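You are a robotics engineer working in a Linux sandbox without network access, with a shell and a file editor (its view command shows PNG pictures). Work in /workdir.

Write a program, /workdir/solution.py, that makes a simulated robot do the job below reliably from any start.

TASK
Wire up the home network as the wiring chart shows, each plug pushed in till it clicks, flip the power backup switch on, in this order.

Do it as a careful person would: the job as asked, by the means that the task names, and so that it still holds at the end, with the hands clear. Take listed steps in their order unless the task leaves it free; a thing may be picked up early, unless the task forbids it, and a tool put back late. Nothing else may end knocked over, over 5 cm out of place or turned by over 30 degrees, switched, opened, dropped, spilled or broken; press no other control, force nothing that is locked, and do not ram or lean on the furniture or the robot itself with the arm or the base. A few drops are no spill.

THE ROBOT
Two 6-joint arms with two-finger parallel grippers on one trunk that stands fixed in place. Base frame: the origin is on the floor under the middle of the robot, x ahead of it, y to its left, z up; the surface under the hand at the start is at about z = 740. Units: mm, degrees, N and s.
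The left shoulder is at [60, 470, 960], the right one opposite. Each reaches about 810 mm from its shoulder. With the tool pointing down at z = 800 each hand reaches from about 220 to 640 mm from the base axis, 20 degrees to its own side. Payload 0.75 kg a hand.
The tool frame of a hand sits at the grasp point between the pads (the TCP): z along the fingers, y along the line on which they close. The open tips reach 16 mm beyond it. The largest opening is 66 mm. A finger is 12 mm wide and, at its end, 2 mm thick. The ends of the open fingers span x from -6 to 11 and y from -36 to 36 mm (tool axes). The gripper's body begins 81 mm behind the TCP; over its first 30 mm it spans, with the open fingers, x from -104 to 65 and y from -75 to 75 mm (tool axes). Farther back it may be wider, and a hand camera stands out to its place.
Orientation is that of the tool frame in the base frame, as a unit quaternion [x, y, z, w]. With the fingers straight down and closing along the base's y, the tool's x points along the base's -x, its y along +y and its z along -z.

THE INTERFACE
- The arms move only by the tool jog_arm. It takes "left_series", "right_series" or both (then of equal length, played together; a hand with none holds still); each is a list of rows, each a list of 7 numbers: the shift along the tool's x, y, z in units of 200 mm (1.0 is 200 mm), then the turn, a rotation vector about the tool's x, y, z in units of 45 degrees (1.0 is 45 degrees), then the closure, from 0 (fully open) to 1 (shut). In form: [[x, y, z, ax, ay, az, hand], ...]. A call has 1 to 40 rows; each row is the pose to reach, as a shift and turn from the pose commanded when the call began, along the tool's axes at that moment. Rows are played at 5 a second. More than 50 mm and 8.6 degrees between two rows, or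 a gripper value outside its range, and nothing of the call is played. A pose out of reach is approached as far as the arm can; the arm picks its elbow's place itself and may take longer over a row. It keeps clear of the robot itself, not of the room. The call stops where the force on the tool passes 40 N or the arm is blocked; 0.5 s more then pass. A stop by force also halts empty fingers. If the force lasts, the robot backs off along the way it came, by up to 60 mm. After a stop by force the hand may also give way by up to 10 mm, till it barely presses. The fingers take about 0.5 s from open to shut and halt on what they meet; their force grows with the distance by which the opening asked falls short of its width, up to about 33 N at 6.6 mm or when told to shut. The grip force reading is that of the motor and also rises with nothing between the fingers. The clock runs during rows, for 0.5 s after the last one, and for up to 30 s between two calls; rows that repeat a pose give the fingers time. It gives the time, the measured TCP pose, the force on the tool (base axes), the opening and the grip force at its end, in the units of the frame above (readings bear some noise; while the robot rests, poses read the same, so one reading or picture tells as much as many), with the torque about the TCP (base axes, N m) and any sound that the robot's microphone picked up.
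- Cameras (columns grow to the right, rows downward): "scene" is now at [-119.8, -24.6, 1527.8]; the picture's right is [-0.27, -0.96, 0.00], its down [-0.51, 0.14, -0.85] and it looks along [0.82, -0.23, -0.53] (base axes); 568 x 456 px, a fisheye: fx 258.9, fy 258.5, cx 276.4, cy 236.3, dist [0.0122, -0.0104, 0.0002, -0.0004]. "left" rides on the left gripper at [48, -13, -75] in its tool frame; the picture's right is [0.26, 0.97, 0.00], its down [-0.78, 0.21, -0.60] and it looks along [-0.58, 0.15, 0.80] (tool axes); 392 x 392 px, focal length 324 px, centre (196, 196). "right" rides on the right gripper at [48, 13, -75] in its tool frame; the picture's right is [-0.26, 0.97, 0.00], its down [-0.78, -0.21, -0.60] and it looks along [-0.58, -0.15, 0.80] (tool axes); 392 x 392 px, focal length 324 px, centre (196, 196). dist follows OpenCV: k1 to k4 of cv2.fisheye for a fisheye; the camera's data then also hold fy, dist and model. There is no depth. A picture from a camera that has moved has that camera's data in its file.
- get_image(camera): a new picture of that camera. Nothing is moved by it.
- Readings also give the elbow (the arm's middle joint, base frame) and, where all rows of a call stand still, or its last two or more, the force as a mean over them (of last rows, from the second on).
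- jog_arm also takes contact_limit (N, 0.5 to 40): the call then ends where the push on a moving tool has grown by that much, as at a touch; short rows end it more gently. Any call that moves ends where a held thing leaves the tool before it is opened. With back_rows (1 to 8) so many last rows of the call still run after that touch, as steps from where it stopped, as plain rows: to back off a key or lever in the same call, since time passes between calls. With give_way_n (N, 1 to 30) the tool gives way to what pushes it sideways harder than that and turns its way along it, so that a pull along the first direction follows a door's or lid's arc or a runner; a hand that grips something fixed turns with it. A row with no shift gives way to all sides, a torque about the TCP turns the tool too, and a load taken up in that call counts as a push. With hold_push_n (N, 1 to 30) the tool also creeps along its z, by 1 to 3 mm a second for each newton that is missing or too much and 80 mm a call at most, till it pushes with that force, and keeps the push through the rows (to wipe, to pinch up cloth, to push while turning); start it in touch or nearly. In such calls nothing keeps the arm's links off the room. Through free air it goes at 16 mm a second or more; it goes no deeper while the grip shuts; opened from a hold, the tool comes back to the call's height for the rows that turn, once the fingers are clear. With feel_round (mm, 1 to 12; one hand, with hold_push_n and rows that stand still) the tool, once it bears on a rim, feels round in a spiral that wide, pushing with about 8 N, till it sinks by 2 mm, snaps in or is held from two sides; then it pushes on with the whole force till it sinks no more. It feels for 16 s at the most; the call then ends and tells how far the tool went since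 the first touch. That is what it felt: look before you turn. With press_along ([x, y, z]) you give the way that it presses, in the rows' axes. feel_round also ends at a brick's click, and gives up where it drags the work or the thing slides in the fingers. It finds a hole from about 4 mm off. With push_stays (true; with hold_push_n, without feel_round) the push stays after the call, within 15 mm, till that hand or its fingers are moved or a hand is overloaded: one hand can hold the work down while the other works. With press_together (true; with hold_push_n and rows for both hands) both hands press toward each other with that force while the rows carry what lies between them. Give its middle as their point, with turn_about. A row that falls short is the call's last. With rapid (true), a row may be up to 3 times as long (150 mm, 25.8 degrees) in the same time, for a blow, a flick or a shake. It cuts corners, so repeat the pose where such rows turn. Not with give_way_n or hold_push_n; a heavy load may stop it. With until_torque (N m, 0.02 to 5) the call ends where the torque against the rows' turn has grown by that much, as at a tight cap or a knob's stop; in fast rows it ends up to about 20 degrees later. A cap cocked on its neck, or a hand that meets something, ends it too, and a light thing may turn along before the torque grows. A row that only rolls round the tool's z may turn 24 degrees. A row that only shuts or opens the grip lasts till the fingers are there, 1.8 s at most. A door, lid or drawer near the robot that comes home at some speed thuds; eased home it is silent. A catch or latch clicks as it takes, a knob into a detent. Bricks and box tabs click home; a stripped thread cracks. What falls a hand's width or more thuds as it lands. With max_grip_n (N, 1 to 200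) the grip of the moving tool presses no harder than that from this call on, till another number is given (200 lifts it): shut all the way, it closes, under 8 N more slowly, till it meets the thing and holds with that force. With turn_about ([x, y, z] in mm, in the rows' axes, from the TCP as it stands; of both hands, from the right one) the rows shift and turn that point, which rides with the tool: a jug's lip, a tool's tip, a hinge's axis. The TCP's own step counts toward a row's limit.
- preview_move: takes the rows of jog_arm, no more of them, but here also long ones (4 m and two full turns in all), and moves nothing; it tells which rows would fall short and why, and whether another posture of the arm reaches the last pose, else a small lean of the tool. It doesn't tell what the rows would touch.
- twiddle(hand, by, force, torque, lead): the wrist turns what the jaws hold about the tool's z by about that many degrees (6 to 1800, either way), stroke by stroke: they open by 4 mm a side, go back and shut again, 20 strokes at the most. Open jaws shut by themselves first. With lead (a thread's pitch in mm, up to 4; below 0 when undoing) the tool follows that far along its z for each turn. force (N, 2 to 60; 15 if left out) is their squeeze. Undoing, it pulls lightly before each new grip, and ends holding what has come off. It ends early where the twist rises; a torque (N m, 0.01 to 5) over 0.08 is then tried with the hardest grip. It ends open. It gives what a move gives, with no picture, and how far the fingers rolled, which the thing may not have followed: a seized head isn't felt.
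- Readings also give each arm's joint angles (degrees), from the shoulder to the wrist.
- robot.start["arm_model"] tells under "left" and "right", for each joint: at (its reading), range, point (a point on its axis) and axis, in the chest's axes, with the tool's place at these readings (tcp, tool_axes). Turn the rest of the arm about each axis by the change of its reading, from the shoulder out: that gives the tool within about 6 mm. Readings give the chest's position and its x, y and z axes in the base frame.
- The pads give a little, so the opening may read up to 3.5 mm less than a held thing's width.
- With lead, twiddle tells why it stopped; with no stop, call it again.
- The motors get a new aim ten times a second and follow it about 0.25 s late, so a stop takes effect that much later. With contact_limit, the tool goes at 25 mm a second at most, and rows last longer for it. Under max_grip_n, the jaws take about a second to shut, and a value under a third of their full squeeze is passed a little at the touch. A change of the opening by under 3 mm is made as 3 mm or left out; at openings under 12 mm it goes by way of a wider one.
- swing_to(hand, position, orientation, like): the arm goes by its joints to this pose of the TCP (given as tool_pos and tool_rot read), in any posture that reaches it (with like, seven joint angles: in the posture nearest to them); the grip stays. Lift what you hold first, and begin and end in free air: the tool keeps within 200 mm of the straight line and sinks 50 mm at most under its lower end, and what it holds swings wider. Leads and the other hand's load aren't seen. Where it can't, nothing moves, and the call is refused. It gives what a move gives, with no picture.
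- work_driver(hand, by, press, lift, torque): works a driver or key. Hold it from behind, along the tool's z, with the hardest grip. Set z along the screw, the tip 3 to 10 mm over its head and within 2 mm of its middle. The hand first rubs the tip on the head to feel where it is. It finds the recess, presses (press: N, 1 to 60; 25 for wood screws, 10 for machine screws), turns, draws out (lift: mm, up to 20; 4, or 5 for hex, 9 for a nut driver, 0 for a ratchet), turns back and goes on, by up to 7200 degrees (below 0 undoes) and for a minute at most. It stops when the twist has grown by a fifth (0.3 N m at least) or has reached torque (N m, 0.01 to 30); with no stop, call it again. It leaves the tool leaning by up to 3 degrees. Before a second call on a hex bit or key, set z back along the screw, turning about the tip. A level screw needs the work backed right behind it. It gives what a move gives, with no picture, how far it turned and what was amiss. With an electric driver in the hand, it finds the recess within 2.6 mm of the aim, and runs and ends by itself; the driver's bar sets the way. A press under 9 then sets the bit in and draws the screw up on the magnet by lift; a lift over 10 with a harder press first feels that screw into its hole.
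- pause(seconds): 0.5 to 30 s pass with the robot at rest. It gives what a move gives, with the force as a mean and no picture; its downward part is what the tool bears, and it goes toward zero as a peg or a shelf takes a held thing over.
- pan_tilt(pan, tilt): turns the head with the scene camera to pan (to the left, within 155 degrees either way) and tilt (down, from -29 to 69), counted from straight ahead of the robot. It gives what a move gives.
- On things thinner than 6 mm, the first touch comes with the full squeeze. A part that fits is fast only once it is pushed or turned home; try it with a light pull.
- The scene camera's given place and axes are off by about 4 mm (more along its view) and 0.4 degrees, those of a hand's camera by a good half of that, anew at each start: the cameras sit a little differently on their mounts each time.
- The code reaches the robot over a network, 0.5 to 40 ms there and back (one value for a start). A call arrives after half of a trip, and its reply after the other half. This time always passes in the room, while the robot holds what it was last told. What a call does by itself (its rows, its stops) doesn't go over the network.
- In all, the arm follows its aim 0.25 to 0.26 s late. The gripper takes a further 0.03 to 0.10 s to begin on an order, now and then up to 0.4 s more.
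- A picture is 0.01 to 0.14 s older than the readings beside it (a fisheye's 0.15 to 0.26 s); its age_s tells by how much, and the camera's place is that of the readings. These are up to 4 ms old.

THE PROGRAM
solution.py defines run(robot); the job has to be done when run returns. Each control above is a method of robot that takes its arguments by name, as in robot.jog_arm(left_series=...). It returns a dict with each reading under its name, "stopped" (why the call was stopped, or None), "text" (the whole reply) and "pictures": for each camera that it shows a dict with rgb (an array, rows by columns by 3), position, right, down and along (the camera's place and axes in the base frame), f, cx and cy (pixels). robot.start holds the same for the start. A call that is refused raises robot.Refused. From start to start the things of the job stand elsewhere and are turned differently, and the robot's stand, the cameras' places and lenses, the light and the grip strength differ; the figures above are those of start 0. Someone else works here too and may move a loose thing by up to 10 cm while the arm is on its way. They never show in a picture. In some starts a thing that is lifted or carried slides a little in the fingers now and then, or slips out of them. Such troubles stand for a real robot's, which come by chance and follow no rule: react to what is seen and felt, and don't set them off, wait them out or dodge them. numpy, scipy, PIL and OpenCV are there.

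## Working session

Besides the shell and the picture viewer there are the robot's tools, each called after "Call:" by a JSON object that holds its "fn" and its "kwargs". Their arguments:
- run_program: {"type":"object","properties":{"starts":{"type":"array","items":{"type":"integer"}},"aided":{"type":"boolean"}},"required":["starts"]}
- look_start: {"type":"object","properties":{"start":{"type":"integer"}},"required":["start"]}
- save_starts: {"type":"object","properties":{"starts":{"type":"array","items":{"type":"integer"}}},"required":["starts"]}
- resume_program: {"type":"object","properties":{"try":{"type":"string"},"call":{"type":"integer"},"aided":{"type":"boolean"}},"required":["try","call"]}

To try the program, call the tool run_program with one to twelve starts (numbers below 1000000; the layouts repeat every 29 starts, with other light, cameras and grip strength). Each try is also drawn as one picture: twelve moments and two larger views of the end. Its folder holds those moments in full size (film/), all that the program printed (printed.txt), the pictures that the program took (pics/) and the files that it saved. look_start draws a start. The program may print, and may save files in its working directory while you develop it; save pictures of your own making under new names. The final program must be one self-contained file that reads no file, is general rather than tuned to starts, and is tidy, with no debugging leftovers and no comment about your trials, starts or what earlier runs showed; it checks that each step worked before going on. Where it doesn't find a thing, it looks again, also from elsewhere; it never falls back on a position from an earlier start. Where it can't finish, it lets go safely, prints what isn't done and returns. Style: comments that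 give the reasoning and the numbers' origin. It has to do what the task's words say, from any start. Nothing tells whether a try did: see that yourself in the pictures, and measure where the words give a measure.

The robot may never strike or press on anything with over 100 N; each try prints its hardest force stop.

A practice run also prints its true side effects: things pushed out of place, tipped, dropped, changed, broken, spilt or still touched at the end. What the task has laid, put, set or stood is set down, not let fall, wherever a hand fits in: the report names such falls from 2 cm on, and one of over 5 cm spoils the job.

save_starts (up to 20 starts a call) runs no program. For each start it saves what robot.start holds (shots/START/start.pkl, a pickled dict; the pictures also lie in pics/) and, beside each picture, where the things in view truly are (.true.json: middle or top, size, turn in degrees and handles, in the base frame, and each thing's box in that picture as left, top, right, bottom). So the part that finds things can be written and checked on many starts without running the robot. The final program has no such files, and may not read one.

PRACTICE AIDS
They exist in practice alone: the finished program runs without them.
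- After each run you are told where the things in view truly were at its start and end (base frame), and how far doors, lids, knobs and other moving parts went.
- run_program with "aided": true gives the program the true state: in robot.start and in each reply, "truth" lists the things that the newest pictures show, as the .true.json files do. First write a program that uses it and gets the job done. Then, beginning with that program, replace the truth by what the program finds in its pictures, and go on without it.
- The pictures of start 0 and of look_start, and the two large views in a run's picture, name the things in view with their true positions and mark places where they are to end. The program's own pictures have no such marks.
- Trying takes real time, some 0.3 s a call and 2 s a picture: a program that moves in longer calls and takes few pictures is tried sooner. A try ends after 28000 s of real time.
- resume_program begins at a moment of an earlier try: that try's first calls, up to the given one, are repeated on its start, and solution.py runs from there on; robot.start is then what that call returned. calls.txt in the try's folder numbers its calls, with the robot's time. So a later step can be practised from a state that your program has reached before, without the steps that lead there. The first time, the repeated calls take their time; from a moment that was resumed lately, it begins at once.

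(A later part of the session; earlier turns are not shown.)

```bash
cd /workdir; cat src/p4_job.py
```

```text
# ------------------------------------------------------------------------------------------------
# Planning grasps
# ------------------------------------------------------------------------------------------------
# At a pitch of 22 the fingers' front edges are upright and stay clear of a device's front; at 42
# the back of the hand is still 15 mm over the cables.  The more pitch, the farther the reach.
PITCHES = (22, 26, 30, 34, 38, 42)
# A way to take a plug.  With no socket it serves only to lay the plug down in a better place.
Grasp = namedtuple('Grasp', 'cost arm tool opening socket')


def home(socket):
    """The pose of a plug that is pushed home: its body touches the device."""
    return pose((-BODY / 2, SOCKET_Y[socket], SOCKET_Z))


def keyed(colour):
    return CHART[colour][0] in ('net', 'usb')


def hold(colour, pitch, along=0.0):
    """The tool in the frame of a plug, with the fingertips 1.2 mm over the plug's underside."""
    tips = apply(tool_pose((0, 0, 0), 0, pitch), FINGER[2:4])
    return tool_pose((along - tips[:, 0].mean(), 0,
                      1.2 - shape_of(colour).height / 2 - tips[:, 2].min()), 0, pitch)


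def lowest_tip(tool, opening):
    return min(apply(tool, finger_outline(opening, side)[1:4])[:, 2].min() for side in (-1, 1))


def roll_of(plug):
    return np.degrees(np.arctan2(plug[2, 1], plug[2, 2]))


def hand_points(opening):
    """Points on the fingers and on the gripper's body, in tool axes, from the description."""
    fingers = [lattice(np.linspace(-2 - 35 * t, TIP_BACK + 19.5 * t, 3),
                       np.outer([-1, 1], opening / 2 + np.array([0, 2.1 + 40 * t])).ravel(),
                       [TIP_Z - (TIP_Z + 81) * t]) for t in np.linspace(0, 1, 14)]
    body = lattice(np.linspace(-104, 68, 9), np.linspace(-75, 75, 9), [-78, -111])
    return np.vstack(fingers + [body])


def obstacles(sockets):
    """Boxes (low and high corner) that the hand keeps out of, given the sockets that hold plugs."""
    boxes = [[(0, d.y - d.width / 2, 0), (d.depth, d.y + d.width / 2, BOARD + d.height + 3)]
             for d in DEVICES.values()]
    boxes += [[(4, -438, 0), (115, 338, BOARD)],
              [(85, -90, 0), (115, 90, 135)],           # the router's aerials
              [(135, -999, 0), (999, 999, 400)],        # the chart behind the row
              [(-400, 490, 0), (135, 999, 65)]]         # other people's things to the left
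    boxes += [[(-BODY - SLEEVE, SOCKET_Y[s] - 8, SOCKET_Z - 7), (0, SOCKET_Y[s] + 8, SOCKET_Z + 7)]
              for s in sockets]
    return np.array(boxes, float)


def collides(tool, opening, boxes, margin=2.0):
    points = apply(tool, hand_points(opening))[:, None]
    return bool(((points > boxes[:, 0] - margin) & (points < boxes[:, 1] + margin)).all(-1).any())


def finger_places(sighting):
    """Where the fingers may come down: cost, place along the plug, height, room left and right."""
    places = []
    for along in (0, -3, 3, -6, 6, -9):
        under = (ALONG >= along - 10) & (ALONG <= along + 7)    # a finger's length at cable height
        room = sighting.room[:, under].min(1)
        cost = abs(along) / 20 + 6 * sighting.covered[under].any() + sighting.covered.any()
        if room.min() >= 4:     # enough for the tip, whose slanted back then pushes a cable away
            places.append((cost + max(0, 9 - room.min()) / 4, along, 1.2, np.clip(room - 2, 2, 8)))
        places.append((cost + 3 - room.min() / 10, along, CABLE + .7, np.array([5, 5])))
    return places


def tool_at(sighting, pitch, along, low, room):
    """The tool's pose and opening for taking a plug, with the fingertips `low` over the table."""
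    shape, roll = shape_of(sighting.colour), roll_of(sighting.pose)
    # The fingers right a plug that is rolled by 20 degrees but jam on its corners from 30 on, so
    # the hand leans by the rest; at 40 degrees the gripper's body comes down to the cables.
    lean = np.sign(roll) * np.clip(abs(roll) - 18, 0, 40)
    rest = np.radians(abs(roll - lean))
    room = np.minimum(room, max(4, 8 - abs(lean) / 2))
    opening = shape.width * np.cos(rest) + (shape.height - 2 * shape.rounding) * np.sin(rest) + room.sum()
    frame = sighting.pose @ pose(axes=turn(x=lean - roll)) @ pose((0, (room[0] - room[1]) / 2, 0))
    tool = frame @ hold(sighting.colour, pitch, along)
    return pose(frame[:3, 2] / frame[2, 2] * max(0, low - lowest_tip(tool, opening))) @ tool, opening


# ------------------------------------------------------------------------------------------------
# The job
# ------------------------------------------------------------------------------------------------
class Setback(Exception):
    """A step didn't work; the job goes on from a new look."""


class Job:
    def __init__(self, robot):
        self.robot = robot
        self.arms = []
        self.active = None
        self.middle = 0.0               # the row's y straight ahead of the robot
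        self.seated = {}                # socket: colour
        self.loose = []                 # Sightings
        self.traces = {colour: np.zeros(PLAN.shape[:2], np.float32) for colour in CHART}
        self.parting = {}               # colour: the y between a lead's two loose ends
        self.setbacks = Counter()       # by colour
        self.held = None                # colour, and pose in the tool frame as last seen
        self.gripped = None             # that pose when the fingers had just shut

    # ---- getting to know the place

    def prepare(self):
        """Finds the row, then lets each arm learn its errors from pictures of it."""
        arms = [Arm(self.robot, hand, pose()) for hand in ('left', 'right')]
        for arm in arms:                # out of the scene camera's way
            arm.move(tool_pose((300, 420 * arm.side, TABLE_Z + 310)))
        for pan, tilt in ((0, 48), (-15, 40), (15, 55)):
            self.robot.pan_tilt(pan=pan, tilt=tilt)
            row, score = find_row(self.robot.get_image(camera='scene')['pictures']['scene'])
            if score > .6:
                break
        else:
            raise Setback('the row of devices was not found')
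        self.arms, self.middle = arms, -row[1, 3]
        for arm in arms:
            arm.row = row
            arm.adopt(arm.errors)
        for arm in arms:
            self.use(arm)
            self.calibrate(arm)

    def calibrate(self, arm):
        # From high and safe to low and close, with all joints at various angles.
        views = [tool_pose((x, self.middle + y * arm.side, z), yaw * arm.side, pitch)
                 for x, y, z, yaw, pitch in (
                     (-150, 250, 170, 0, 10), (-100, 330, 130, -25, 5), (-110, 300, 70, -20, 30),
                     (-80, 200, 65, 20, 20), (-140, 130, 120, 25, 25), (-90, 60, 110, -20, 25),
                     (-60, 30, 60, 0, 35), (-160, 50, 70, -15, 20))]
        arm.move(views[0])
        pictures = []
        for opening in (30, FULL_OPENING):
            arm.grip(opening)
            pictures.append((arm.picture(), arm.opening))
        arm.measure_mount(pictures)
        for view in views:
            arm.move(view)
            arm.orient(arm.picture(), arm.unhidden())
        if len(arm.fixes) < 5:
            raise Setback(f'the {arm.hand} hand could not make out the row')

    def park(self, arm):
        arm.travel(tool_pose((-220, self.middle + 420 * arm.side, 250)))

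    def use(self, arm):
        """Only one arm works at a time; the other waits high up on its own side."""
        if self.active not in (None, arm):
            self.park(self.active)
        self.active = arm

    # ---- looking

    def observe(self):
        """Takes a picture with the working hand, and learns from the row in it."""
        arm = self.active
        rgb, known = arm.picture(), arm.unhidden()
        for socket, colour in self.seated.items():
            known &= ~silhouette(arm.camera, colour, home(socket), 4)
        own = self.held and silhouette(arm.camera, self.held[0], arm.tool @ self.held[1], 8)
        arm.orient(rgb, known & ~own if self.held else known)
        return View(rgb, arm.camera, known, bool(self.held))

    def face(self, point, distance, yaw=0.0, arms=None):
        """Brings a hand's camera over a point, as steeply as it can be.  Tells whether one can."""
        arms = arms or sorted(self.arms, key=lambda arm: -arm.side * (point[1] - self.middle))
        for pitch, turned, arm in ((p, y, a) for p in range(-20, 41, 10) for a in arms
                                   for y in (yaw, -25 * a.side)):
            tool = tool_pose((0, 0, 0), turned, pitch)
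            # The fingers hide the lower part of the picture, so the point goes above its middle.
            tool = pose(point - apply(tool @ arm.mount, (0, -.1 * distance, distance))) @ tool
            if tool[2, 3] > 75 and arm.reaches(tool) and not collides(
                    tool, FULL_OPENING, obstacles(self.seated), 12):
                self.use(arm)
                arm.travel(tool)
                if arm.opening < 50:
                    arm.grip(FULL_OPENING)
                return True
        return False

    def look(self, point, *how):
        """Looks down on a point and notes what lies around it.  Returns the View, or None."""
        if not self.face(np.array(point, float), *how):
            return None
        view = self.observe()
        seen = view.at(view.table, plan_at(CABLE)) > .9
        for colour, trace in self.traces.items():
            trace[seen] = view.at(view.lead[colour], plan_at(CABLE))[seen]
        found = [plug for colour in CHART if self.open_sockets(colour)
                 for plug in view.loose_plugs(colour)]
        self.loose = found + [old for old in self.loose if not view.shows(old.pose) and not any(
            new.colour == old.colour and np.linalg.norm((new.pose - old.pose)[:2, 3]) < 25
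            for new in found)]
        for colour in CHART:
            if len(self.sighted(colour)) == 2:
                self.parting[colour] = np.mean([plug.pose[1, 3] for plug in self.sighted(colour)])
        return view

    def open_sockets(self, colour):
        return [socket for socket in CHART[colour][1:] if socket not in self.seated]

    def sighted(self, colour):
        return [plug for plug in self.loose if plug.colour == colour]

    def search(self, colours, places, yaw=0.0):
        """Looks at one place after another till no loose plug of these colours is missing."""
        for x, y in places:
            if all(len(self.sighted(c)) >= len(self.open_sockets(c)) for c in colours):
                return
            self.look((x, y, 0), 290, yaw)

    def sweep(self, count):
        """Searches the whole table, each time from other places and directions."""
        x, shift, yaw = ((-115, 0, 0), (-215, 75, 0), (-70, -50, -40), (-130, 40, 40))[count % 4]
        # Pictures from 290 mm span 340 mm, so places 150 mm apart show everything twice.
        ys = np.arange(-380, 400, 150) + shift
        self.search(CHART, [(x, y) for y in ys[::-self.active.side]], yaw)

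    # ---- choosing

    def inserters(self, colour, socket):
        """The arms and pitches with which a plug can be pushed into a socket, best first."""
        ways = [(pitch / 100 + max(0, arm.stretch(home(socket) @ hold(colour, pitch)) - 555) / 25,
                 arm, pitch) for arm in self.arms for pitch in PITCHES]
        return sorted((way for way in ways if way[0] < 1.9), key=lambda way: way[0])

    def socket_for(self, plug):
        """With both ends loose the left one gets the left socket, so the lead isn't crossed."""
        sockets = sorted(self.open_sockets(plug.colour), key=SOCKET_Y.get)
        parting = self.parting.get(plug.colour, np.mean([SOCKET_Y[s] for s in sockets]))
        return sockets[-1] if plug.pose[1, 3] > parting else sockets[0]

    def plan_grasp(self, plug, arms=None):
        """The cheapest grasp of a loose plug, or None."""
        socket, boxes = self.socket_for(plug), obstacles(self.seated)
        ways = [(*way, socket) for way in self.inserters(plug.colour, socket)]
        ways += [(2.2 + abs(pitch - 26) / 100, arm, pitch, None) for arm in self.arms
                 for pitch in (26, 34, 42, 10, 0, -15)]
        options = [(cost + effort, arm, aim if low < CABLE else None, (pitch, along, low, room))
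                   for cost, along, low, room in finger_places(plug)
                   for effort, arm, pitch, aim in ways if arm in (arms or self.arms)]
        for cost, arm, aim, how in sorted(options, key=lambda option: option[0]):
            tool, opening = tool_at(plug, *how)
            if (arm.stretch(tool) < WRIST_REACH and not collides(tool, opening, boxes)
                    and arm.reaches(tool) and arm.reaches(pose((0, 0, 30)) @ tool, WRIST_REACH + 5)):
                return Grasp(cost, arm, tool, opening, aim)
        return None

    def priority(self, plug, grasp):
        """Low for a plug that is easy to take now and that makes no trouble for the others."""
        def shadow(y, other):
            """How badly a plug in a socket at y, and its cable, would cover another plug."""
            return np.exp(-((other.pose[1, 3] - y) / 35) ** 2) * (1 + 2 * ramp(other.pose[0, 3], -90, -50))

        colour, goal = plug.colour, SOCKET_Y[self.socket_for(plug)]
        harm = sum(shadow(goal, other) for other in self.loose if other is not plug)
        danger = sum(shadow(y, plug) for socket, y in SOCKET_Y.items() if socket not in self.seated)
        # An end that is carried across the other one twists the lead, which then rolls that one
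        # over.  A round plug can still be plugged in so; a keyed one can't.
        crossing = 0.0
        if len(self.open_sockets(colour)) == 2:
            outward = np.sign(goal - np.mean([SOCKET_Y[s] for s in CHART[colour][1:]]))
            crossing = ramp((self.parting.get(colour, goal) - goal) * outward, -30, 30)
        return (grasp.cost + harm - .3 * danger + (12 if keyed(colour) else 5) * crossing
                + 1.5 * self.setbacks[colour] + .3 * (grasp.arm is not self.active))

    def choose(self, close):
        """The best plug to take next and its grasp; one in the close view needs no second look."""
        grasps = [(plug, self.plan_grasp(plug)) for plug in self.loose]
        return min(((plug, grasp) for plug, grasp in grasps if grasp), default=(None, None),
                   key=lambda pair: self.priority(*pair) - .6 * (pair[0].view is close))

    # ---- taking and laying down

    def take(self, plug, grasp):
        """Grips a plug that has just been looked at, and lifts it.  Returns the grasp used."""
        arm, colour, shape = grasp.arm, plug.colour, shape_of(plug.colour)
        self.use(arm)
        arm.grip(max(34, grasp.opening))
        if not arm.travel(pose((0, 0, 28)) @ grasp.tool, 90):
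            raise Setback('the way to the plug was blocked')
        # With the view from above, this one from behind tells how the plug is tilted and rolled.
        views = [plug.view, self.observe()]
        lying, agreement = max((fit_lying(colour, views, plug.pose, 8, roll) for roll in (-15, 15)),
                               key=lambda fit: fit[1])
        if agreement < .7:
            raise Setback('the plug is no longer where it was')
        grasp = self.plan_grasp(plug._replace(pose=lying), [arm])
        if grasp is None:
            raise Setback('the plug lies so that the hand can\'t take it')
        self.come_down(grasp, shape.height)
        arm.grip(0)
        # The pads give by about 1 mm.  A wider grip has caught a cable as well.
        if not -2.5 < arm.opening - shape.width < 1:
            raise Setback(f'the fingers closed to {arm.opening:.1f} mm')
        # The fingers have centred the plug and turned it into their plane.
        seen = inverse(arm.tool) @ lying
        tilt = np.degrees(np.arctan2(-seen[2, 0], seen[0, 0]))
        self.gripped = pose(seen[:3, 3] * [1, 0, 1], turn(y=tilt))
        self.held = colour, self.gripped
        if plug.covered.any() or lying[0, 3] > -70:     # out from under whatever is over it
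            arm.move(pose(turn(z=heading(lying)) @ (-35, 0, 6)) @ arm.tool, step=8)
        arm.move(pose((0, 0, 45)) @ arm.tool, step=12)
        return grasp

    def come_down(self, grasp, height):
        """Lowers the open fingers beside a plug: first over its top, then straight down."""
        arm, up = grasp.arm, np.cross(grasp.tool[:3, 1], np.cross((0, 0, 1), grasp.tool[:3, 1]))
        if grasp.opening < 30:
            arm.grip(grasp.opening)
        arm.move(pose(up * (height + 4)) @ grasp.tool)
        for above in (height + 1, height - 1):
            arm.nudge(difference(pose(up * above) @ grasp.tool, arm.tool))
        for above in np.linspace(height - 1, 0, 4)[1:]:
            arm.nudge(difference(pose(up * above) @ grasp.tool, arm.tool) * [.5, .5, 1, .5, .5, .5])
        arm.lag = np.clip(arm.lag, -SLACK, SLACK)

    def check_grip(self):
        """Measures the held plug anew, and makes sure that it still sits as it was gripped."""
        arm, colour = self.active, self.held[0]
        if arm.opening < shape_of(colour).width - 3.5:
            self.held = None
            raise Setback('the plug slipped out of the fingers')
        view = self.observe()
        plug, agreement = fit_held(colour, view, arm.tool @ self.gripped)
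        if agreement < .75:
            plug, agreement = fit_held(colour, view, arm.tool @ self.gripped, 5)
        self.held = colour, inverse(arm.tool) @ plug
        slip = difference(self.held[1], self.gripped)
        if agreement < .6 or np.linalg.norm(slip[:3]) > 4 or np.linalg.norm(slip[3:]) > 8:
            raise Setback('the plug has shifted in the fingers')

    def free_spot(self, plug, socket):
        """A clear place where the held plug can be laid, and taken again for its socket.

        A cable that is bent or pushed together throws its plug about, so the plug is swung round
        the lead's middle, about 170 mm behind where it lay.
        """
        arm, colour, grip = self.active, plug.colour, inverse(self.held[1])
        mess = sum(trace for name, trace in self.traces.items() if name != colour)
        mess = cv2.blur(mess, (39, 61)) + 2 * cv2.blur(mess, (23, 41))
        ways = self.inserters(colour, socket)
        ways = [way for way in ways if way[0] < ways[0][0] + .3]
        bend = apply(plug.pose, (-170, 0, 0))
        alone = len(self.open_sockets(colour)) == 1     # the other end can't follow
        spots = []
        for x, y in lattice(np.arange(-250, -75, 10), np.arange(-400, 400, 8), [0])[:, :2].astype(int):
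            natural = np.degrees(np.arctan2(y - bend[1], x - bend[0]))
            cost = (20 * mess[x - PLAN[0, 0, 0], y - PLAN[0, 0, 1]] + abs(x + 130) / 300
                    + (abs(y - plug.pose[1, 3]) + abs(y - SOCKET_Y[socket])) / 300
                    + abs(np.hypot(x - bend[0], y - bend[1]) - 170) / (60 if alone else 200))
            spots += [(cost + abs(off) / (40 if alone else 200), (x, y), natural + off)
                      for off in (-40, -20, 0, 20, 40)]
        for _, place, yaw in sorted(spots):
            spot = pose((*place, shape_of(colour).height / 2), turn(z=yaw))
            if (arm.stretch(spot @ grip) < WRIST_REACH and any(
                    other.stretch(spot @ hold(colour, pitch)) < WRIST_REACH - 20 for _, other, pitch in ways)
                    and arm.reaches(spot @ grip)):
                return spot
        return pose((-170, self.middle + 30 * arm.side, shape_of(colour).height / 2))

    def lay_down(self, spot):
        arm = self.active
        tool = spot @ inverse(self.held[1])
        tool = pose((0, 0, max(0, .8 - lowest_tip(tool, 0)))) @ tool
        arm.travel(pose((0, 0, 20)) @ tool, 80)
        arm.move(pose((0, 0, 5)) @ tool, step=6)
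        arm.move(tool, step=3)
        self.let_go()

    def let_go(self):
        arm = self.active
        arm.grip(min(FULL_OPENING, arm.opening + 12))
        self.held = None
        arm.move(pose((-8, 0, 45)) @ arm.tool, step=12)

    # ---- plugging in

    def push(self, socket, offset):
        """One try at the socket with the tip set off by (y, z).  Returns how it ended, and where."""
        arm, (colour, held) = self.active, self.held
        nose = shape_of(colour).nose
        tip = held @ pose((BODY / 2 + nose, 0, 0))
        mouth = np.array([0, SOCKET_Y[socket], SOCKET_Z])
        goal = pose(mouth + (0, *offset))
        # Once all joints have taken up their slack in a run-up, small steps stay within 0.5 mm.
        arm.move(pose((-24, 0, 0)) @ goal @ inverse(tip))
        slack = []
        for _ in range(20):
            off = difference(arm.tool @ tip, goal)
            if off[0] > (-2.2 if np.hypot(*off[1:3]) < .9 else -1):
                break
            if not arm.nudge(np.r_[3.5 if off[0] < -8 else 1.5 if off[0] < -2.2 else .6, -.4 * off[1:]]):
                return 'blocked', None
            slack.append(arm.lag)
        if np.hypot(*off[1:3]) > 1.3 or len(slack) < 3:
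            return 'blocked', None
        slack, force, landed = np.mean(slack[-3:], 0), 0.0, None
        for _ in range(40):
            before = (arm.tool @ tip)[:3, 3]
            # Outside, the tip is steered to the goal; inside, the socket guides it.
            aside = (goal[:3, 3] - before) * [0, .5, .5] * (before[0] < 1.2)
            going = arm.press(pose(before + aside + (1.2, 0, 0)) @ inverse(tip), slack, (force, 0, 0), before)
            now = (arm.tool @ tip)[:3, 3] - mouth
            if landed is None and now[0] > -.3:
                landed = now[1:]
            if 'snap' in str(arm.reply.get('heard')) and now[0] > nose - 5:
                if going:               # a last push, to be sure that it is all the way in
                    arm.press(pose((.6, 0, 0)) @ arm.tool, slack, (min(force, 12), 0, 0), before)
                ending = 'home'
                break
            # On a device's front the tip gives by under 1 mm.  With 11 N it is 4 mm into a
            # socket; these take up to 19 N, and with the joints' friction 40 N stop the arm.
            ending = 'missed' if now[0] < 2.4 else 'stuck'
            if not going or force > (11 if ending == 'missed' else 22):
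                break
            # The arm's spring is about 2.6 N per mm: what the step fell short is asked as force.
            force = max(0, force + 2.6 * (1.2 - (now[0] - before[0])))
        arm.aim(arm.angles)
        return ending, now[1:] if landed is None else landed

    def plug_in(self, socket):
        """Pushes the held plug home.  After a miss the likeliest place left is tried next."""
        arm, colour = self.active, self.held[0]
        away = pose((-shape_of(colour).nose - 42, 0, 0)) @ home(socket)
        places = lattice(np.arange(-5, 5.1, .25), np.arange(-6, 6.1, .25), [0])[:, :2]
        belief = (1 + (places ** 2 / [1.0, 1.7]).sum(1) / 3) ** -2.5

        def catches(landed):            # a socket's funnel takes a tip that is 1.5 mm off
            return ramp(np.abs(places - landed).max(1), 2.0, 1.0)

        arm.travel(away @ inverse(self.held[1]), 90)
        offset, endings = np.zeros(2), Counter()
        while endings.total() < 9 and endings['stuck'] < 3 and endings['missed'] < 5:
            self.check_grip()
            tool = home(socket) @ inverse(self.held[1])
            if not arm.reaches(tool, 600) or collides(tool, arm.opening, obstacles([]), -1):
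                raise Setback('the plug has tipped in the fingers')
            ending, landed = self.push(socket, offset)
            if ending == 'home':
                self.seated[socket] = colour
                self.let_go()
                return
            endings[ending] += 1
            if ending != 'blocked':
                belief = belief * (1 - (.9 if ending == 'missed' else .6) * catches(landed))
                offset = max(places[::7], key=lambda place: belief @ catches(place))
            arm.move(pose((-8, 0, 0)) @ arm.tool, step=2)
            arm.move(pose(((away - arm.tool @ self.held[1])[0, 3], 0, 0)) @ arm.tool, step=6)
        raise Setback('the plug would not go in')

    def handle(self, plug, grasp):
        """Takes a plug and plugs it in or lays it down, then looks where its lead has got to."""
        colour, socket = plug.colour, self.socket_for(plug)
        places = [other.pose[:2, 3] for other in self.sighted(colour) if other is not plug]
        self.loose = [other for other in self.loose if other.colour != colour]
        try:
            if self.take(plug, grasp).socket:
                self.plug_in(socket)
            else:
                self.setbacks[colour] += .3
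                self.check_grip()
        except Setback as setback:
            print(f'{colour} plug: {setback}')
            self.setbacks[colour] += 1
        if self.held:
            spot = self.free_spot(plug, socket)
            self.lay_down(spot)
            places.insert(0, spot[:2, 3])
        elif socket not in self.seated:
            if self.active.tool[2, 3] < 50:
                self.let_go()
            places.insert(0, plug.pose[:2, 3])
        # An end that is dragged follows the other one.
        between = (plug.pose[1, 3] + SOCKET_Y[socket]) / 2
        self.search([colour], places + [(-130, between), (-220, plug.pose[1, 3])])

    def wire(self):
        sweeps, close = 1, None
        self.sweep(0)
        for _ in range(150):
            if len(self.seated) == 2 * len(CHART) or sweeps > 9 or self.setbacks.total() > 14:
                return
            plug, grasp = self.choose(close)
            if plug is None:
                self.loose = []
                self.sweep(sweeps)
                sweeps += 1
            elif plug.view is close:
                self.handle(plug, grasp)
                close = None
            else:                       # things move, so a plug is taken only after a close look
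                close = self.look(plug.pose[:3, 3], 190, heading(plug.pose), [grasp.arm])
                self.loose = [other for other in self.loose if other is not plug]
```

```bash
cd /workdir; cat src/p1_row.py; cat build.sh; cat src/dev.py 2>/dev/null || cat dev.py; cat j1.py src/j1.py 2>/dev/null; ls
```

```text
# ------------------------------------------------------------------------------------------------
# A drawing of the row, to be laid over pictures
# ------------------------------------------------------------------------------------------------
# The bold sans-serif of the labels as pen strokes on a cap height of 100: advance, left and right
# end of the ink, strokes.  A point marked ~ is the control point of a curve.
GLYPHS = {
    'A': (105, 3, 102, '13,-3 52,108|53,108 92,-3|26,33 79,33'),
    'B': (105, 10, 99, '20,0 20,100|20,92 56,92 ~82,92 82,72 ~82,52 56,52 20,52'
                       '|58,52 ~88,52 88,30 ~88,8 58,8 20,8'),
    'C': (105, 6, 101, '89,72 ~82,93 56,93 ~17,93 17,50 ~17,7 56,7 ~81,7 91,30'),
    'D': (105, 10, 99, '20,0 20,100|20,92 48,92 ~88,92 88,50 ~88,8 50,8 20,8'),
    'E': (97, 10, 90, '20,0 20,100|20,92 90,92|20,51 78,51|20,8 90,8'),
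    'I': (40, 10, 31, '20,0 20,100'),
    'K': (105, 10, 104, '20,0 20,100|26,42 90,104|50,58 94,-4'),
    'L': (89, 10, 84, '20,0 20,100|20,8 90,8'),
    'M': (121, 10, 111, '19,0 19,100|27,100 60,0 94,100|102,100 102,0'),
    'N': (105, 10, 95, '19,0 19,100|24,100 82,0|86,0 86,100'),
    'O': (113, 6, 107, '56,93 ~17,93 17,50 ~17,7 56,7 ~96,7 96,50 ~96,93 56,93'),
    'P': (97, 10, 92, '20,0 20,100|20,92 53,92 ~81,92 81,68 ~81,43 54,43 20,43'),
    'R': (105, 10, 102, '20,0 20,100|20,92 58,92 ~85,92 85,69 ~85,46 58,46 20,46|62,46 92,-3'),
    'S': (97, 4, 91, '78,77 ~74,93 49,93 ~19,93 19,73 ~19,58 49,52 ~81,46 81,28 ~81,7 48,7 '
                     '~20,7 15,24'),
    'T': (89, 2, 87, '44,0 44,100|0,92 90,92'),
    'U': (105, 9, 96, '19,100 19,40 ~19,7 52,7 ~86,7 86,40 86,100'),
    'V': (97, 1, 96, '11,103 48,-3 86,103'),
    'W': (137, 0, 137, '10,103 38,-3 68,103 99,-3 127,103'),
    '1': (81, 9, 77, '44,0 44,100|42,95 14,77|5,7 80,7'),
    '2': (81, 5, 75, '16,76 ~19,93 41,93 ~64,93 64,72 ~64,60 42,43 ~20,27 14,7 80,7'),
    '9': (81, 5, 75, '65,62 ~60,41 38,41 ~15,41 15,67 ~15,93 39,93 ~65,93 65,51 ~65,7 39,7 '
                     '~22,7 18,19'),
    ' ': (40, 0, 0, ''),
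}
TEXELS = 4                      # per mm; a little finer than the closest picture resolves
Face = namedtuple('Face', 'corner across down texture')


def lettering(word):
    """The ink of a word as a 0/1 image, cut to its extent."""
    letters = []
    for letter in word:
        advance, left, right, strokes = GLYPHS[letter]
        ink = np.zeros((130, advance), np.uint8)
        for stroke in filter(None, strokes.split('|')):
            line, control = [], None
            for token in stroke.split():
                point = np.array(token.lstrip('~').split(','), float)
                if token[0] == '~':
                    control = point
                elif control is None:
                    line.append(point)
                else:
                    t = np.linspace(0, 1, 9)[1:, None]
                    line.extend((1 - t) ** 2 * line[-1] + 2 * t * (1 - t) * control + t * t * point)
                    control = None
            # Stretching by 1.3 makes the level strokes thinner than the upright ones, as in print.
            line = np.array(line) * [1, -1.3] + [-.5, 129.5]
            cv2.polylines(ink, [np.round(line * 8).astype(np.int32)], False, 1, 20, shift=3)
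        ink[:, :left] = ink[:, right:] = 0
        letters.append(ink)
    ink = np.hstack(letters)
    used = np.flatnonzero(ink.any(0))
    return ink[:, used[0]:used[-1] + 1].astype(np.float32)


def paint(texture, ink, y, up, width, height, shade):
    """Prints ink with its middle y left of the texture's middle and `up` from its lower edge."""
    size = (round(2 * width * TEXELS), round(2 * height * TEXELS))
    ink = cv2.GaussianBlur(np.pad(cv2.resize(ink, size, interpolation=cv2.INTER_AREA), 4), (0, 0), .8)
    scale = np.array([width, height]) * TEXELS / size
    middle = np.array([texture.shape[1] / 2 - y * TEXELS, texture.shape[0] - up * TEXELS]) - .5
    place = np.c_[np.diag(scale), middle - scale * (np.array(ink.shape[::-1]) - 1) / 2]
    texture += (shade - texture) * cv2.warpAffine(ink, place, texture.shape[::-1])


def row_boxes():
    """The board and the devices, each as a list of textured faces."""
    def plain(shade, rows=1, columns=1):
        return np.full((round(rows * TEXELS), round(columns * TEXELS)), shade, np.float32)

    def box(corner, width, depth, height, front, top, side):
        corner = np.array(corner, float)
        deep, across, down = np.diag([depth, -width, -height]).astype(float)
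        return [Face(corner, across, down, front), Face(corner + deep, across, -deep, top),
                Face(corner + deep, -deep, down, side), Face(corner + across, deep, down, side)]

    disc = (np.hypot(*np.mgrid[-99.5:100, -99.5:100]) < 100).astype(np.float32)
    boxes = [box((4.7, 338, BOARD), 776, 110, BOARD, plain(.25), plain(.3), plain(.25))]
    for name, d in DEVICES.items():
        # Light comes from above, so fronts are darker than tops, and sides darker still.
        front, top = plain(.75 * d.grey, d.height, d.width), plain(1.05 * d.grey, d.depth, d.width)
        for word, behind, height, width in d.top:
            paint(top, lettering(word), 0, behind, width, height, d.ink)
        up = SOCKET_Z - BOARD
        for word, y, kind, height, width in d.front:
            paint(front, lettering(word), y, up + 16.3, width, height, .75 * d.ink)
            shape = disc if kind in ('dc', 'jack') else np.ones((8, 8), np.float32)
            paint(front, shape, y, up, *np.add(HOLES[kind], 1.5), .45)      # the light rim
            paint(front, shape, y, up, *HOLES[kind], .12)
        if name == 'desk speaker':
            paint(front, disc, 0, up + 49.6, 50, 50, .08)                   # cone and dust cap
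            paint(front, disc, 0, up + 49.6, 15, 15, .2)
        boxes.append(box((0, d.y + d.width / 2, BOARD + d.height), d.width, d.depth, d.height,
                         front, top, plain(.6 * d.grey)))
    return boxes


ROW = row_boxes()


def draw_row(camera):
    """The row as a hand camera would see it: grey picture and depth (0 beside the row)."""
    size = 2 * PIXELS           # drawn at twice the size against jagged edges
    lens = np.array([[2 * FOCAL, 0, (size - 1) / 2], [0, 2 * FOCAL, (size - 1) / 2], [0, 0, 1]])
    eye, axes = camera[:3, 3], camera[:3, :3]
    picture = np.full((size, size), .5, np.float32)
    number = np.zeros((size, size), np.uint8)
    planes = [np.zeros(3)]
    far_first = sorted(ROW[1:], key=lambda b: -abs((b[0].corner + b[0].across / 2 - eye)[1]))
    for corner, across, down, texture in sum(ROW[:1] + far_first, []):
        normal = np.cross(down, across)
        if normal @ (eye - corner) <= 0:
            continue
        quad = (corner + np.array([0 * down, across, across + down, down]) - eye) @ axes
        ahead = []              # the outline, cut off 10 mm in front of the lens
        for a, b in zip(quad, np.roll(quad, -1, 0)):
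            if a[2] > 10:
                ahead.append(a)
            if (a[2] > 10) != (b[2] > 10):
                ahead.append(a + (b - a) * (10 - a[2]) / (b[2] - a[2]))
        if len(ahead) < 3:
            continue
        outline = np.array(ahead) @ lens.T
        outline = outline[:, :2] / outline[:, 2:]
        x0, y0 = np.clip(outline.min(0).astype(int), 0, size)
        x1, y1 = np.clip(outline.max(0).astype(int) + 2, 0, size)
        if x1 <= x0 or y1 <= y0:
            continue
        u, v = across / texture.shape[1], down / texture.shape[0]
        warp = (np.array([[1, 0, -x0], [0, 1, -y0], [0, 0, 1]]) @ lens @ axes.T
                @ np.c_[u, v, corner - eye + (u + v) / 2])
        shown = cv2.warpPerspective(np.ones(texture.shape, np.uint8), warp, (x1 - x0, y1 - y0),
                                    flags=cv2.INTER_NEAREST) > 0
        if quad[:, 2].min() <= 10:      # what lies behind the lens would come out mirrored
            inside = np.zeros(shown.shape, np.uint8)
            cv2.fillConvexPoly(inside, np.round(outline - [x0, y0]).astype(np.int32), 1)
            shown &= cv2.dilate(inside, None) > 0
        np.copyto(picture[y0:y1, x0:x1], where=shown, src=cv2.warpPerspective(
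            texture, warp, (x1 - x0, y1 - y0), borderMode=cv2.BORDER_REPLICATE))
        number[y0:y1, x0:x1][shown] = len(planes)
        planes.append(normal @ axes / (normal @ (corner - eye)))
    nearness = (np.array(planes, np.float32)[number[::2, ::2]] * PIXEL_RAYS).sum(-1)
    return (cv2.resize(picture, (PIXELS, PIXELS), interpolation=cv2.INTER_AREA),
            np.where(nearness > 0, 1 / np.maximum(nearness, 1e-6), 0))


PIXEL_RAYS = rays(pose(), np.stack(np.mgrid[:PIXELS, :PIXELS][::-1], -1)).astype(np.float32)


# ------------------------------------------------------------------------------------------------
# Where a camera is, judged by the row
# ------------------------------------------------------------------------------------------------
Patch = namedtuple('Patch', 'point pixel scores grain')
Fix = namedtuple('Fix', 'camera information count')


def compare_patches(picture, usable, camera, reach, half):
    """Correlates small patches of the drawing with the picture, up to `reach` pixels around."""
    drawing, depth = draw_row(camera)
    drawing = cv2.GaussianBlur(drawing, (0, 0), 1.0)
    picture = np.pad(cv2.GaussianBlur(picture, (0, 0), .7), reach, mode='edge')
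    gx, gy = cv2.Sobel(drawing, -1, 1, 0) / 8, cv2.Sobel(drawing, -1, 0, 1) / 8
    window = (2 * half + 1,) * 2
    xx, xy, yy = (cv2.blur(g, window) for g in (gx * gx, gx * gy, gy * gy))
    good = cv2.erode((usable & (depth > 0)).astype(np.uint8), np.ones(window), borderValue=0) > 0
    good &= xx + yy > 1e-4      # a plain patch matches anywhere
    patches = []
    for y, x in np.argwhere(good[::half, ::half]) * half:
        scores = cv2.matchTemplate(
            picture[y - half:y + half + 2 * reach + 1, x - half:x + half + 2 * reach + 1],
            drawing[y - half:y + half + 1, x - half:x + half + 1], cv2.TM_CCOEFF_NORMED)
        grain = np.array([[xx[y, x], xy[y, x]], [xy[y, x], yy[y, x]]]) / (xx[y, x] + yy[y, x])
        patches.append(Patch(apply(camera, PIXEL_RAYS[y, x] * depth[y, x]), np.array([x, y]),
                             scores, grain))
    return patches


def best_matches(patches, around, radius, least):
    """Points of the row, their pixels and 2 x 2 weights (an edge tells nothing along itself)."""
    found = []
    for point, pixel, scores, grain in patches:
        reach = len(scores) // 2
        dy, dx = np.ogrid[-reach:reach + 1, -reach:reach + 1]
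        off = ((dx - around[0]) ** 2 + (dy - around[1]) ** 2) / radius ** 2
        j, i = np.unravel_index(np.argmax(np.where(off <= 1, scores - .05 * off, -1)), scores.shape)
        if scores[j, i] < least or not (0 < i < 2 * reach and 0 < j < 2 * reach):
            continue
        s = scores[j - 1:j + 2, i - 1:i + 2].astype(float)      # a paraboloid gives the fraction
        mixed = (s[2, 2] + s[0, 0] - s[0, 2] - s[2, 0]) / 4
        bend = np.array([[s[1, 2] + s[1, 0] - 2 * s[1, 1], mixed],
                         [mixed, s[2, 1] + s[0, 1] - 2 * s[1, 1]]])
        fraction = np.linalg.solve(2e-3 * np.eye(2) - bend,
                                   np.array([s[1, 2] - s[1, 0], s[2, 1] - s[0, 1]]) / 2)
        if np.abs(fraction).max() < 1.5:
            strength, directions = np.linalg.eigh(grain)
            weight = (directions * np.sqrt(np.clip(strength - .08, 0, None))).T
            found.append((point, pixel + [i - reach, j - reach] + fraction,
                          weight * min(1, np.sqrt(.05 / (1.001 - scores[j, i])))))
    return [np.array(column) for column in zip(*found)]


def fit_camera(matches, camera, expected, doubt, scatter):
    """The camera pose that fits the matches, held to the expected one within doubt (mm, deg)."""
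    points, pixels, weights = matches
    stiffness = np.diag(1 / np.repeat(doubt, 3) ** 2.0)
    for k in range(10):
        arm = points - camera[:3, 3]
        q = arm @ camera[:3, :3]
        error = np.einsum('nij,nj->ni', weights, project(camera, points) - pixels)
        miss = np.linalg.norm(error, axis=1)
        # Patches overlap by half, so each bit of the picture is counted four times.
        trust = 1 / np.hypot(1, miss / (scatter * max(1, 8 * .6 ** k))) / scatter / 2
        lens = np.concatenate([np.eye(2) * np.ones((len(q), 1, 1)),
                               -(q[:, :2] / q[:, 2:])[:, :, None]], 2) * FOCAL / q[:, 2:, None]
        by_point = weights @ lens @ camera[:3, :3].T
        slope = np.concatenate([-by_point, np.radians(np.cross(by_point, arm[:, None]))], 2)
        slope = (slope * trust[:, None, None]).reshape(-1, 6)
        information = slope.T @ slope
        pull = slope.T @ (error * trust[:, None]).ravel() + stiffness @ difference(camera, expected)
        camera = moved(camera, -np.linalg.solve(information + stiffness, pull))
    return Fix(camera, information, int((miss < 2 * scatter).sum()))


def locate_camera(rgb, usable, expected, doubt, reach):
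    """A Fix of the camera in the row frame, or None where too little of the row is matched."""
    picture = grey(rgb)
    patches = compare_patches(picture, usable, expected, reach, 14 if reach > 20 else 9)
    if len(patches) < 4:
        return None
    # A wrong pose mostly shifts the whole picture, so the patches vote on one common shift.
    votes = sum(cv2.dilate(np.clip(p.scores - .4, 0, None) ** 2, np.ones((7, 7)))
                * (.05 + np.linalg.eigvalsh(p.grain)[0]) for p in patches)
    shift = np.array(cv2.minMaxLoc(cv2.GaussianBlur(np.float32(votes), (0, 0), 3))[3]) - reach
    matches = best_matches(patches, shift, min(12, reach), .6)
    fix = Fix(expected, None, 0)
    for scatter, reach in [(1.5, 8), (.6, 4), (.3, 0)][0 if reach > 20 else 1:]:
        if not matches or len(matches[0]) < 4:
            return None
        fix = fit_camera(matches, fix.camera, expected, doubt, scatter)
        if reach:
            patches = compare_patches(picture, usable, fix.camera, reach, 8)
            matches = best_matches(patches, (0, 0), reach, .75)
    return fix if fix.count >= max(4, .2 * len(patches)) else None


def find_row(shot):
    """The row's pose in the base frame from a scene picture, and how well it matches (0 to 1).

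    The fisheye picture is turned into that of a hand camera aimed at the table; the drawing is
    slid over it, moved to where it fits best, and drawn again from there.
    """
    eye = np.array(shot['position'])
    row = pose((550, 0, TABLE_Z))       # the search begins straight ahead at arm's length
    along = (row[:3, 3] - eye) / np.linalg.norm(row[:3, 3] - eye)
    right = np.cross(along, [0, 0, 1]) / np.linalg.norm(along[:2])
    camera = pose(eye, np.c_[right, np.cross(along, right), along])
    q = PIXEL_RAYS @ camera[:3, :3].T @ np.c_[shot['right'], shot['down'], shot['along']]
    off_axis = np.hypot(q[..., 0], q[..., 1]) + 1e-9
    angle = np.arctan2(off_axis, q[..., 2])
    angle *= 1 + sum(k * angle ** (2 * n + 2) for n, k in enumerate(shot['dist']))
    picture = sample(grey(shot['rgb']), q[..., :2] * (angle / off_axis)[..., None]
                     * [shot['f'], shot['fy']] + [shot['cx'] - .5, shot['cy'] - .5], .5)
    picture = np.pad(picture, 60, mode='edge')
    for yaw_step in (6, 3, 1.5, .7):
        tries = []
        for yaw in np.arange(-2, 3) * yaw_step:
            trial = row @ pose(axes=turn(z=yaw))
            drawing, depth = draw_row(inverse(trial) @ camera)
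            x, y, w, h = cv2.boundingRect((depth > 0).astype(np.uint8))
            x, y = max(x - 4, 0), max(y - 4, 0)
            drawing = cv2.GaussianBlur(drawing, (0, 0), 1.0)[y:y + h + 8, x:x + w + 8]
            _, score, _, at = cv2.minMaxLoc(cv2.matchTemplate(picture, drawing, cv2.TM_CCOEFF_NORMED))
            middle = apply(trial, (30, -45, 60))
            ray = rays(camera, project(camera, middle) + at - [x + 60, y + 60])
            tries.append((score, pose(eye + ray * (middle - eye)[2] / ray[2] - middle) @ trial))
        score, row = max(tries, key=lambda t: t[0])
    return row, score

#!/bin/bash
cd /workdir; cat src/p*.py > core.py
if [ -n "$1" ]; then cat core.py dev.py $1 > solution.py; else cp core.py solution.py; fi

import pickle, time, traceback
np.set_printoptions(precision=2,suppress=True,linewidth=170)
class Spy:
    def __init__(s,robot): s._r=robot; s.start=robot.start; s.Refused=robot.Refused; s.log=[('start',{},robot.start)]; s.notes=[]
    def __getattr__(s,n):
        f=getattr(s._r,n)
        def g(**k):
            r=f(**k); s.log.append((n,k,r)); return r
        return g
    def dump(s): pickle.dump(s.log,open('log.pkl','wb')); pickle.dump(s.notes,open('notes.pkl','wb'))
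def wrap(fn):
    def run(robot):
        spy=Spy(robot)
        try: fn(spy)
        except Exception: print(traceback.format_exc()[-900:])
        finally: spy.dump()
    return run
import os
START=int(os.getcwd().split('start')[-1]) if 'start' in os.getcwd() else 0
YOFFS={2:-100,3:-50,11:100,12:50,14:-100,17:-50,19:100}
ORIGIN=np.array([548,85+YOFFS.get(START%29,0),740.])
import os,sys
START=int(os.getcwd().split('start')[-1]) if 'start' in os.getcwd() else 0
YOFFS={2:-100,3:-50,11:100,12:50,14:-100,17:-50,19:100}
ORIGIN=np.array([548,85+YOFFS.get(START%29,0),740.])
def ypr(P): return Rotation.from_matrix(P[:3,:3]).as_euler('ZYX',degrees=True).round().astype(int)
class Dev(Job):
    def say(s,*a): print(f"[{len(s.robot.log)-1}]",*a,file=s.out,flush=True)
    def err(s,col,P):
        r=[r for n,k,r in s.robot.log if n=='get_image'][-1];c=apply(P,((shape_of(col).nose-10)/2,0,0))
        T=[t for t in r.get('truth',[]) if t['name'].startswith(col) and t['name'].endswith('plug') and np.linalg.norm(t['centre']-ORIGIN-c)<25]
        if not T: return None
        t=min(T,key=lambda t:np.linalg.norm(t['centre']-ORIGIN-c));return np.r_[turn(z=-heading(P))@(c-(t['centre']-ORIGIN)),ypr(P)[1]-(90-t['tilt'])].round(1)
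    def observe(s):
        v=Job.observe(s);a=s.active;r=s.robot.log[-1][2]
        s.robot.notes.append(dict(call=len(s.robot.log)-1,tag=sys._getframe(1).f_code.co_name,hand=a.hand,rgb=r['pictures'][a.hand]['rgb'],camera=a.camera,tool=a.tool,mount=a.mount,free=v.known,opening=a.opening,truth=r.get('truth'),origin=ORIGIN,held=s.held,seated=dict(s.seated)))
        return v
    def plan_grasp(s,plug,arms=None):
        g=Job.plan_grasp(s,plug,arms)
        if arms: s.say('  lies',ypr(plug.pose),'err',s.err(plug.colour,plug.pose),g and (g.socket,round(g.opening)))
        return g
    def sweep(s,c):
        s.say('SWEEP',c);Job.sweep(s,c);s.say('  found',[(p.colour[:3],*p.pose[:2,3].round().astype(int).tolist()) for p in s.loose])
    def take(s,plug,g):
        s.say('TAKE',plug.colour,plug.pose[:2,3].round(),f'yaw {heading(plug.pose):.0f} cost {g.cost:.1f} pri {s.priority(plug,g):.1f} {g.arm.hand} p{np.degrees(np.arccos(-g.tool[2,2])):.0f}',g.socket and SOCKET_Y[g.socket],'room',plug.room.min(1),'cov',plug.covered.sum(),'end',3-len(s.open_sockets(plug.colour)))
        try: return Job.take(s,plug,g)
        except Setback as e: s.say('  SETBACK',e);raise
    def check_grip(s):
        try: Job.check_grip(s)
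        finally:
            if s.held: s.say(f'  held w{s.active.opening:.1f} d',difference(inverse(s.gripped)@s.held[1],pose())[[0,1,2,4,5]].round(1),'err',s.err(s.held[0],s.active.tool@s.held[1]))
    def plug_in(s,k):
        try: return Job.plug_in(s,k)
        except Setback as e: s.say('  SETBACK',e);raise
    def push(s,*a):
        r=Job.push(s,*a);s.say('  push',r[0],a[1],r[1] if r[1] is None else r[1].round(1),f"x {(s.active.tool@s.held[1])[0,3]+14:.1f}");return r
    def lay_down(s,spot):
        s.say('  lay',spot[:2,3],round(heading(spot)));return Job.lay_down(s,spot)
def main(robot):
    j=Dev(robot);j.out=open('trace.txt','w');j.prepare();j.wire();print('seated',len(j.seated),len(robot.log),'calls')
run=wrap(main)
ba.py
ba2.pkl
ba2.py
ba3.py
base.py
boot.pkl
boot.py
build.sh
col.pkl
core.py
data.py
dev.py
e0.py
e1.py
e2.py
e3.py
e4.py
e5.py
e6.py
e7.py
exp.py
fing.pkl
fing.py
fing2.py
j1.py
kfit.py
kfit2.py
kin.py
l1.txt
l2.txt
lag.pkl
lag.py
loc.py
loc1.py
model.pkl
mos.py
pics
plot.py
poses.pkl
runs
sfm.py
sfm0.pkl
sfm1.pkl
shots
solution.py
src
src_019
start0
t1.py
t10.py
t11.py
t12.py
t13.py
t14.py
t2.py
t3.py
t4.py
t5.py
t6.py
t7.py
t8.py
t9.py
tools.py
tr.py
v
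vec.py
```

```bash
cd /workdir; ls runs/020_start0 runs/020_start0/film | head -40; ls shots | head -30; ls shots/0 shots/0/pics; cat t9.py; cat t14.py; cat tr.py; cat t13.py; cat t10.py
```

```text
runs/020_start0:
calls.txt
film
film.png
log.pkl
notes.pkl
pics
printed.txt
solution.py
trace.txt

runs/020_start0/film:
00_0s.png
01_45s.png
02_82s.png
03_138s.png
04_193s.png
05_305s.png
06_418s.png
07_604s.png
08_706s.png
09_871s.png
10_1019s.png
11_1195s.png
0
1
10
11
12
13
14
15
16
17
18
19
2
3
4
5
6
7
8
9
shots/0:
pics
start.pkl

shots/0/pics:
000_left.json
000_left.png
000_left.true.json
000_right.json
000_right.png
000_right.true.json
000_scene.json
000_scene.png
000_scene.true.json
from t6 import *
def draw(n,scale=1.3,truth=True):
    im=cv2.resize(n['rgb'],None,fx=scale,fy=scale,interpolation=cv2.INTER_CUBIC)
    im=(255*(im/255.)**.6).astype(np.uint8)
    def hull(colour,T,c):
        for part in C.solids(colour):
            p=(C.project(n['camera'],C.apply(T,part))+.5)*scale-.5
            if np.abs(p).max()<3000: cv2.polylines(im,[np.round(cv2.convexHull(p.astype(np.float32))[:,0]*4).astype(np.int32)],True,c,1,cv2.LINE_AA,2)
    if n['held']:
        hull(n['held'][0],n['tool']@n['held'][1],(0,255,0))
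        if truth:
            for t in n['truth'] or []:
                if t['name'].startswith(n['held'][0]) and t['name'].endswith('plug'): hull(n['held'][0],tpose(t,n['origin']),(255,0,0))
    cv2.putText(im,f"{n['call']} {n['tag']} {n['hand']}",(3,14),0,.5,(255,255,0),1)
    return im
if __name__=='__main__':
    N=notes(sys.argv[1]);calls=[int(a) for a in sys.argv[2:]]
    save('a',grid([draw(min(N,key=lambda n:abs(n['call']-c))) for c in calls],3))
from t9 import *
ims=[]
for a in sys.argv[2:]:
    s,c=a.split(':');N=notes(f'{sys.argv[1]}_start{s}');c=int(c)
    b=[n for n in N if n['call']<c];l=[n for n in b if n['tag']=='look'][-1]
    f=[n for n in N if n['call']>c]
    for n in (l,b[-1],f[0]):
        im=draw(n,1,False);cv2.putText(im,f's{s} ev{c}',(3,385),0,.5,(255,255,0),1);ims.append(cv2.resize(im,None,fx=.72,fy=.72,interpolation=cv2.INTER_AREA))
save('a',grid(ims,6))
import sys,glob,re
# compact trace: one line per TAKE; -a shows all, else only the troubled ones
allf='-a' in sys.argv
for pat in [a for a in sys.argv[1:] if a!='-a']:
  for d in sorted(glob.glob(f'/workdir/runs/{pat}*'),key=lambda d:int(d.split('start')[-1])):
    if '_start' in pat and not d.endswith(pat): continue
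    try: L=open(d+'/trace.txt').read().splitlines()
    except OSError: continue
    rows=[]
    for l in L:
        l=re.sub(r'\s+',' ',l).replace('[ ','[').replace('. ',' ').replace('.]',']');k,_,r=l.partition(' ')
        if r.startswith('TAKE'): rows.append(k+re.sub(r' cost \S+','',r[4:]))
        elif r.startswith(('SWEEP','CHECK','SWITCH')): rows.append(k+' '+r)
        elif r.startswith('found'): rows[-1]+=' n=%d'%r.count('(')
        elif r.startswith('lies'): rows[-1]+=' '+r.split(' err')[0][5:]
        elif r.startswith('push'): rows[-1]+=' '+{'home':'H','missed':'m','stuck':'s','blocked':'b'}[r.split()[1]]
        elif r.startswith('SETBACK'): rows[-1]+=' !'+r[12:40]
        elif r.startswith('lay'): rows[-1]+=' '+r
    print(d.split('/')[-1],L[-1].split()[0],'H',sum(' H' in r for r in rows),'m',sum(r.count(' m ') for r in rows),'b',sum(r.count(' b ') for r in rows))
    for r in rows:
        if allf or not (re.search(r'\]( b)*( m)?( b)* H$',r) or 'SWEEP 0 n=12' in r or r.endswith(' ok')): print('  ',r)
import pickle,sys,glob,collections
for d in sorted(glob.glob(f'runs/{sys.argv[1]}*')):
    L=pickle.load(open(d+'/log.pkl','rb'))
    print(d[5:],[(i,str(r['heard'])[:14]) for i,(n,k,r) in enumerate(L) if r.get('heard') and 'snap' not in str(r['heard'])],'stops',[(i,r['stopped'][:12]) for i,(n,k,r) in enumerate(L) if r.get('stopped')])
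import pickle,sys,numpy as np
from scipy.spatial.transform import Rotation as R
np.set_printoptions(precision=1,suppress=True,linewidth=170)
L=pickle.load(open(f'runs/{sys.argv[1]}/log.pkl','rb'))
for i in range(int(sys.argv[2]),int(sys.argv[3])):
    n,k,r=L[i]
    if n!='jog_arm': print(i,n);continue
    h='left' if 'left_series' in k else 'right';rows=np.array(k[h+'_series'])
    Rm=R.from_quat(r[h+'_tool_rot']).as_matrix()
    print(i,len(rows),'cmd',Rm@rows[-1,:3]*200,'pos',np.array(r[h+'_tool_pos']),'q',np.array(r[h+'_joint angles'])[[0,1,3,4,5,6]],'F',np.array(r[h+'_force']).round(),r['stopped'] or '',r.get('heard') or '')
```

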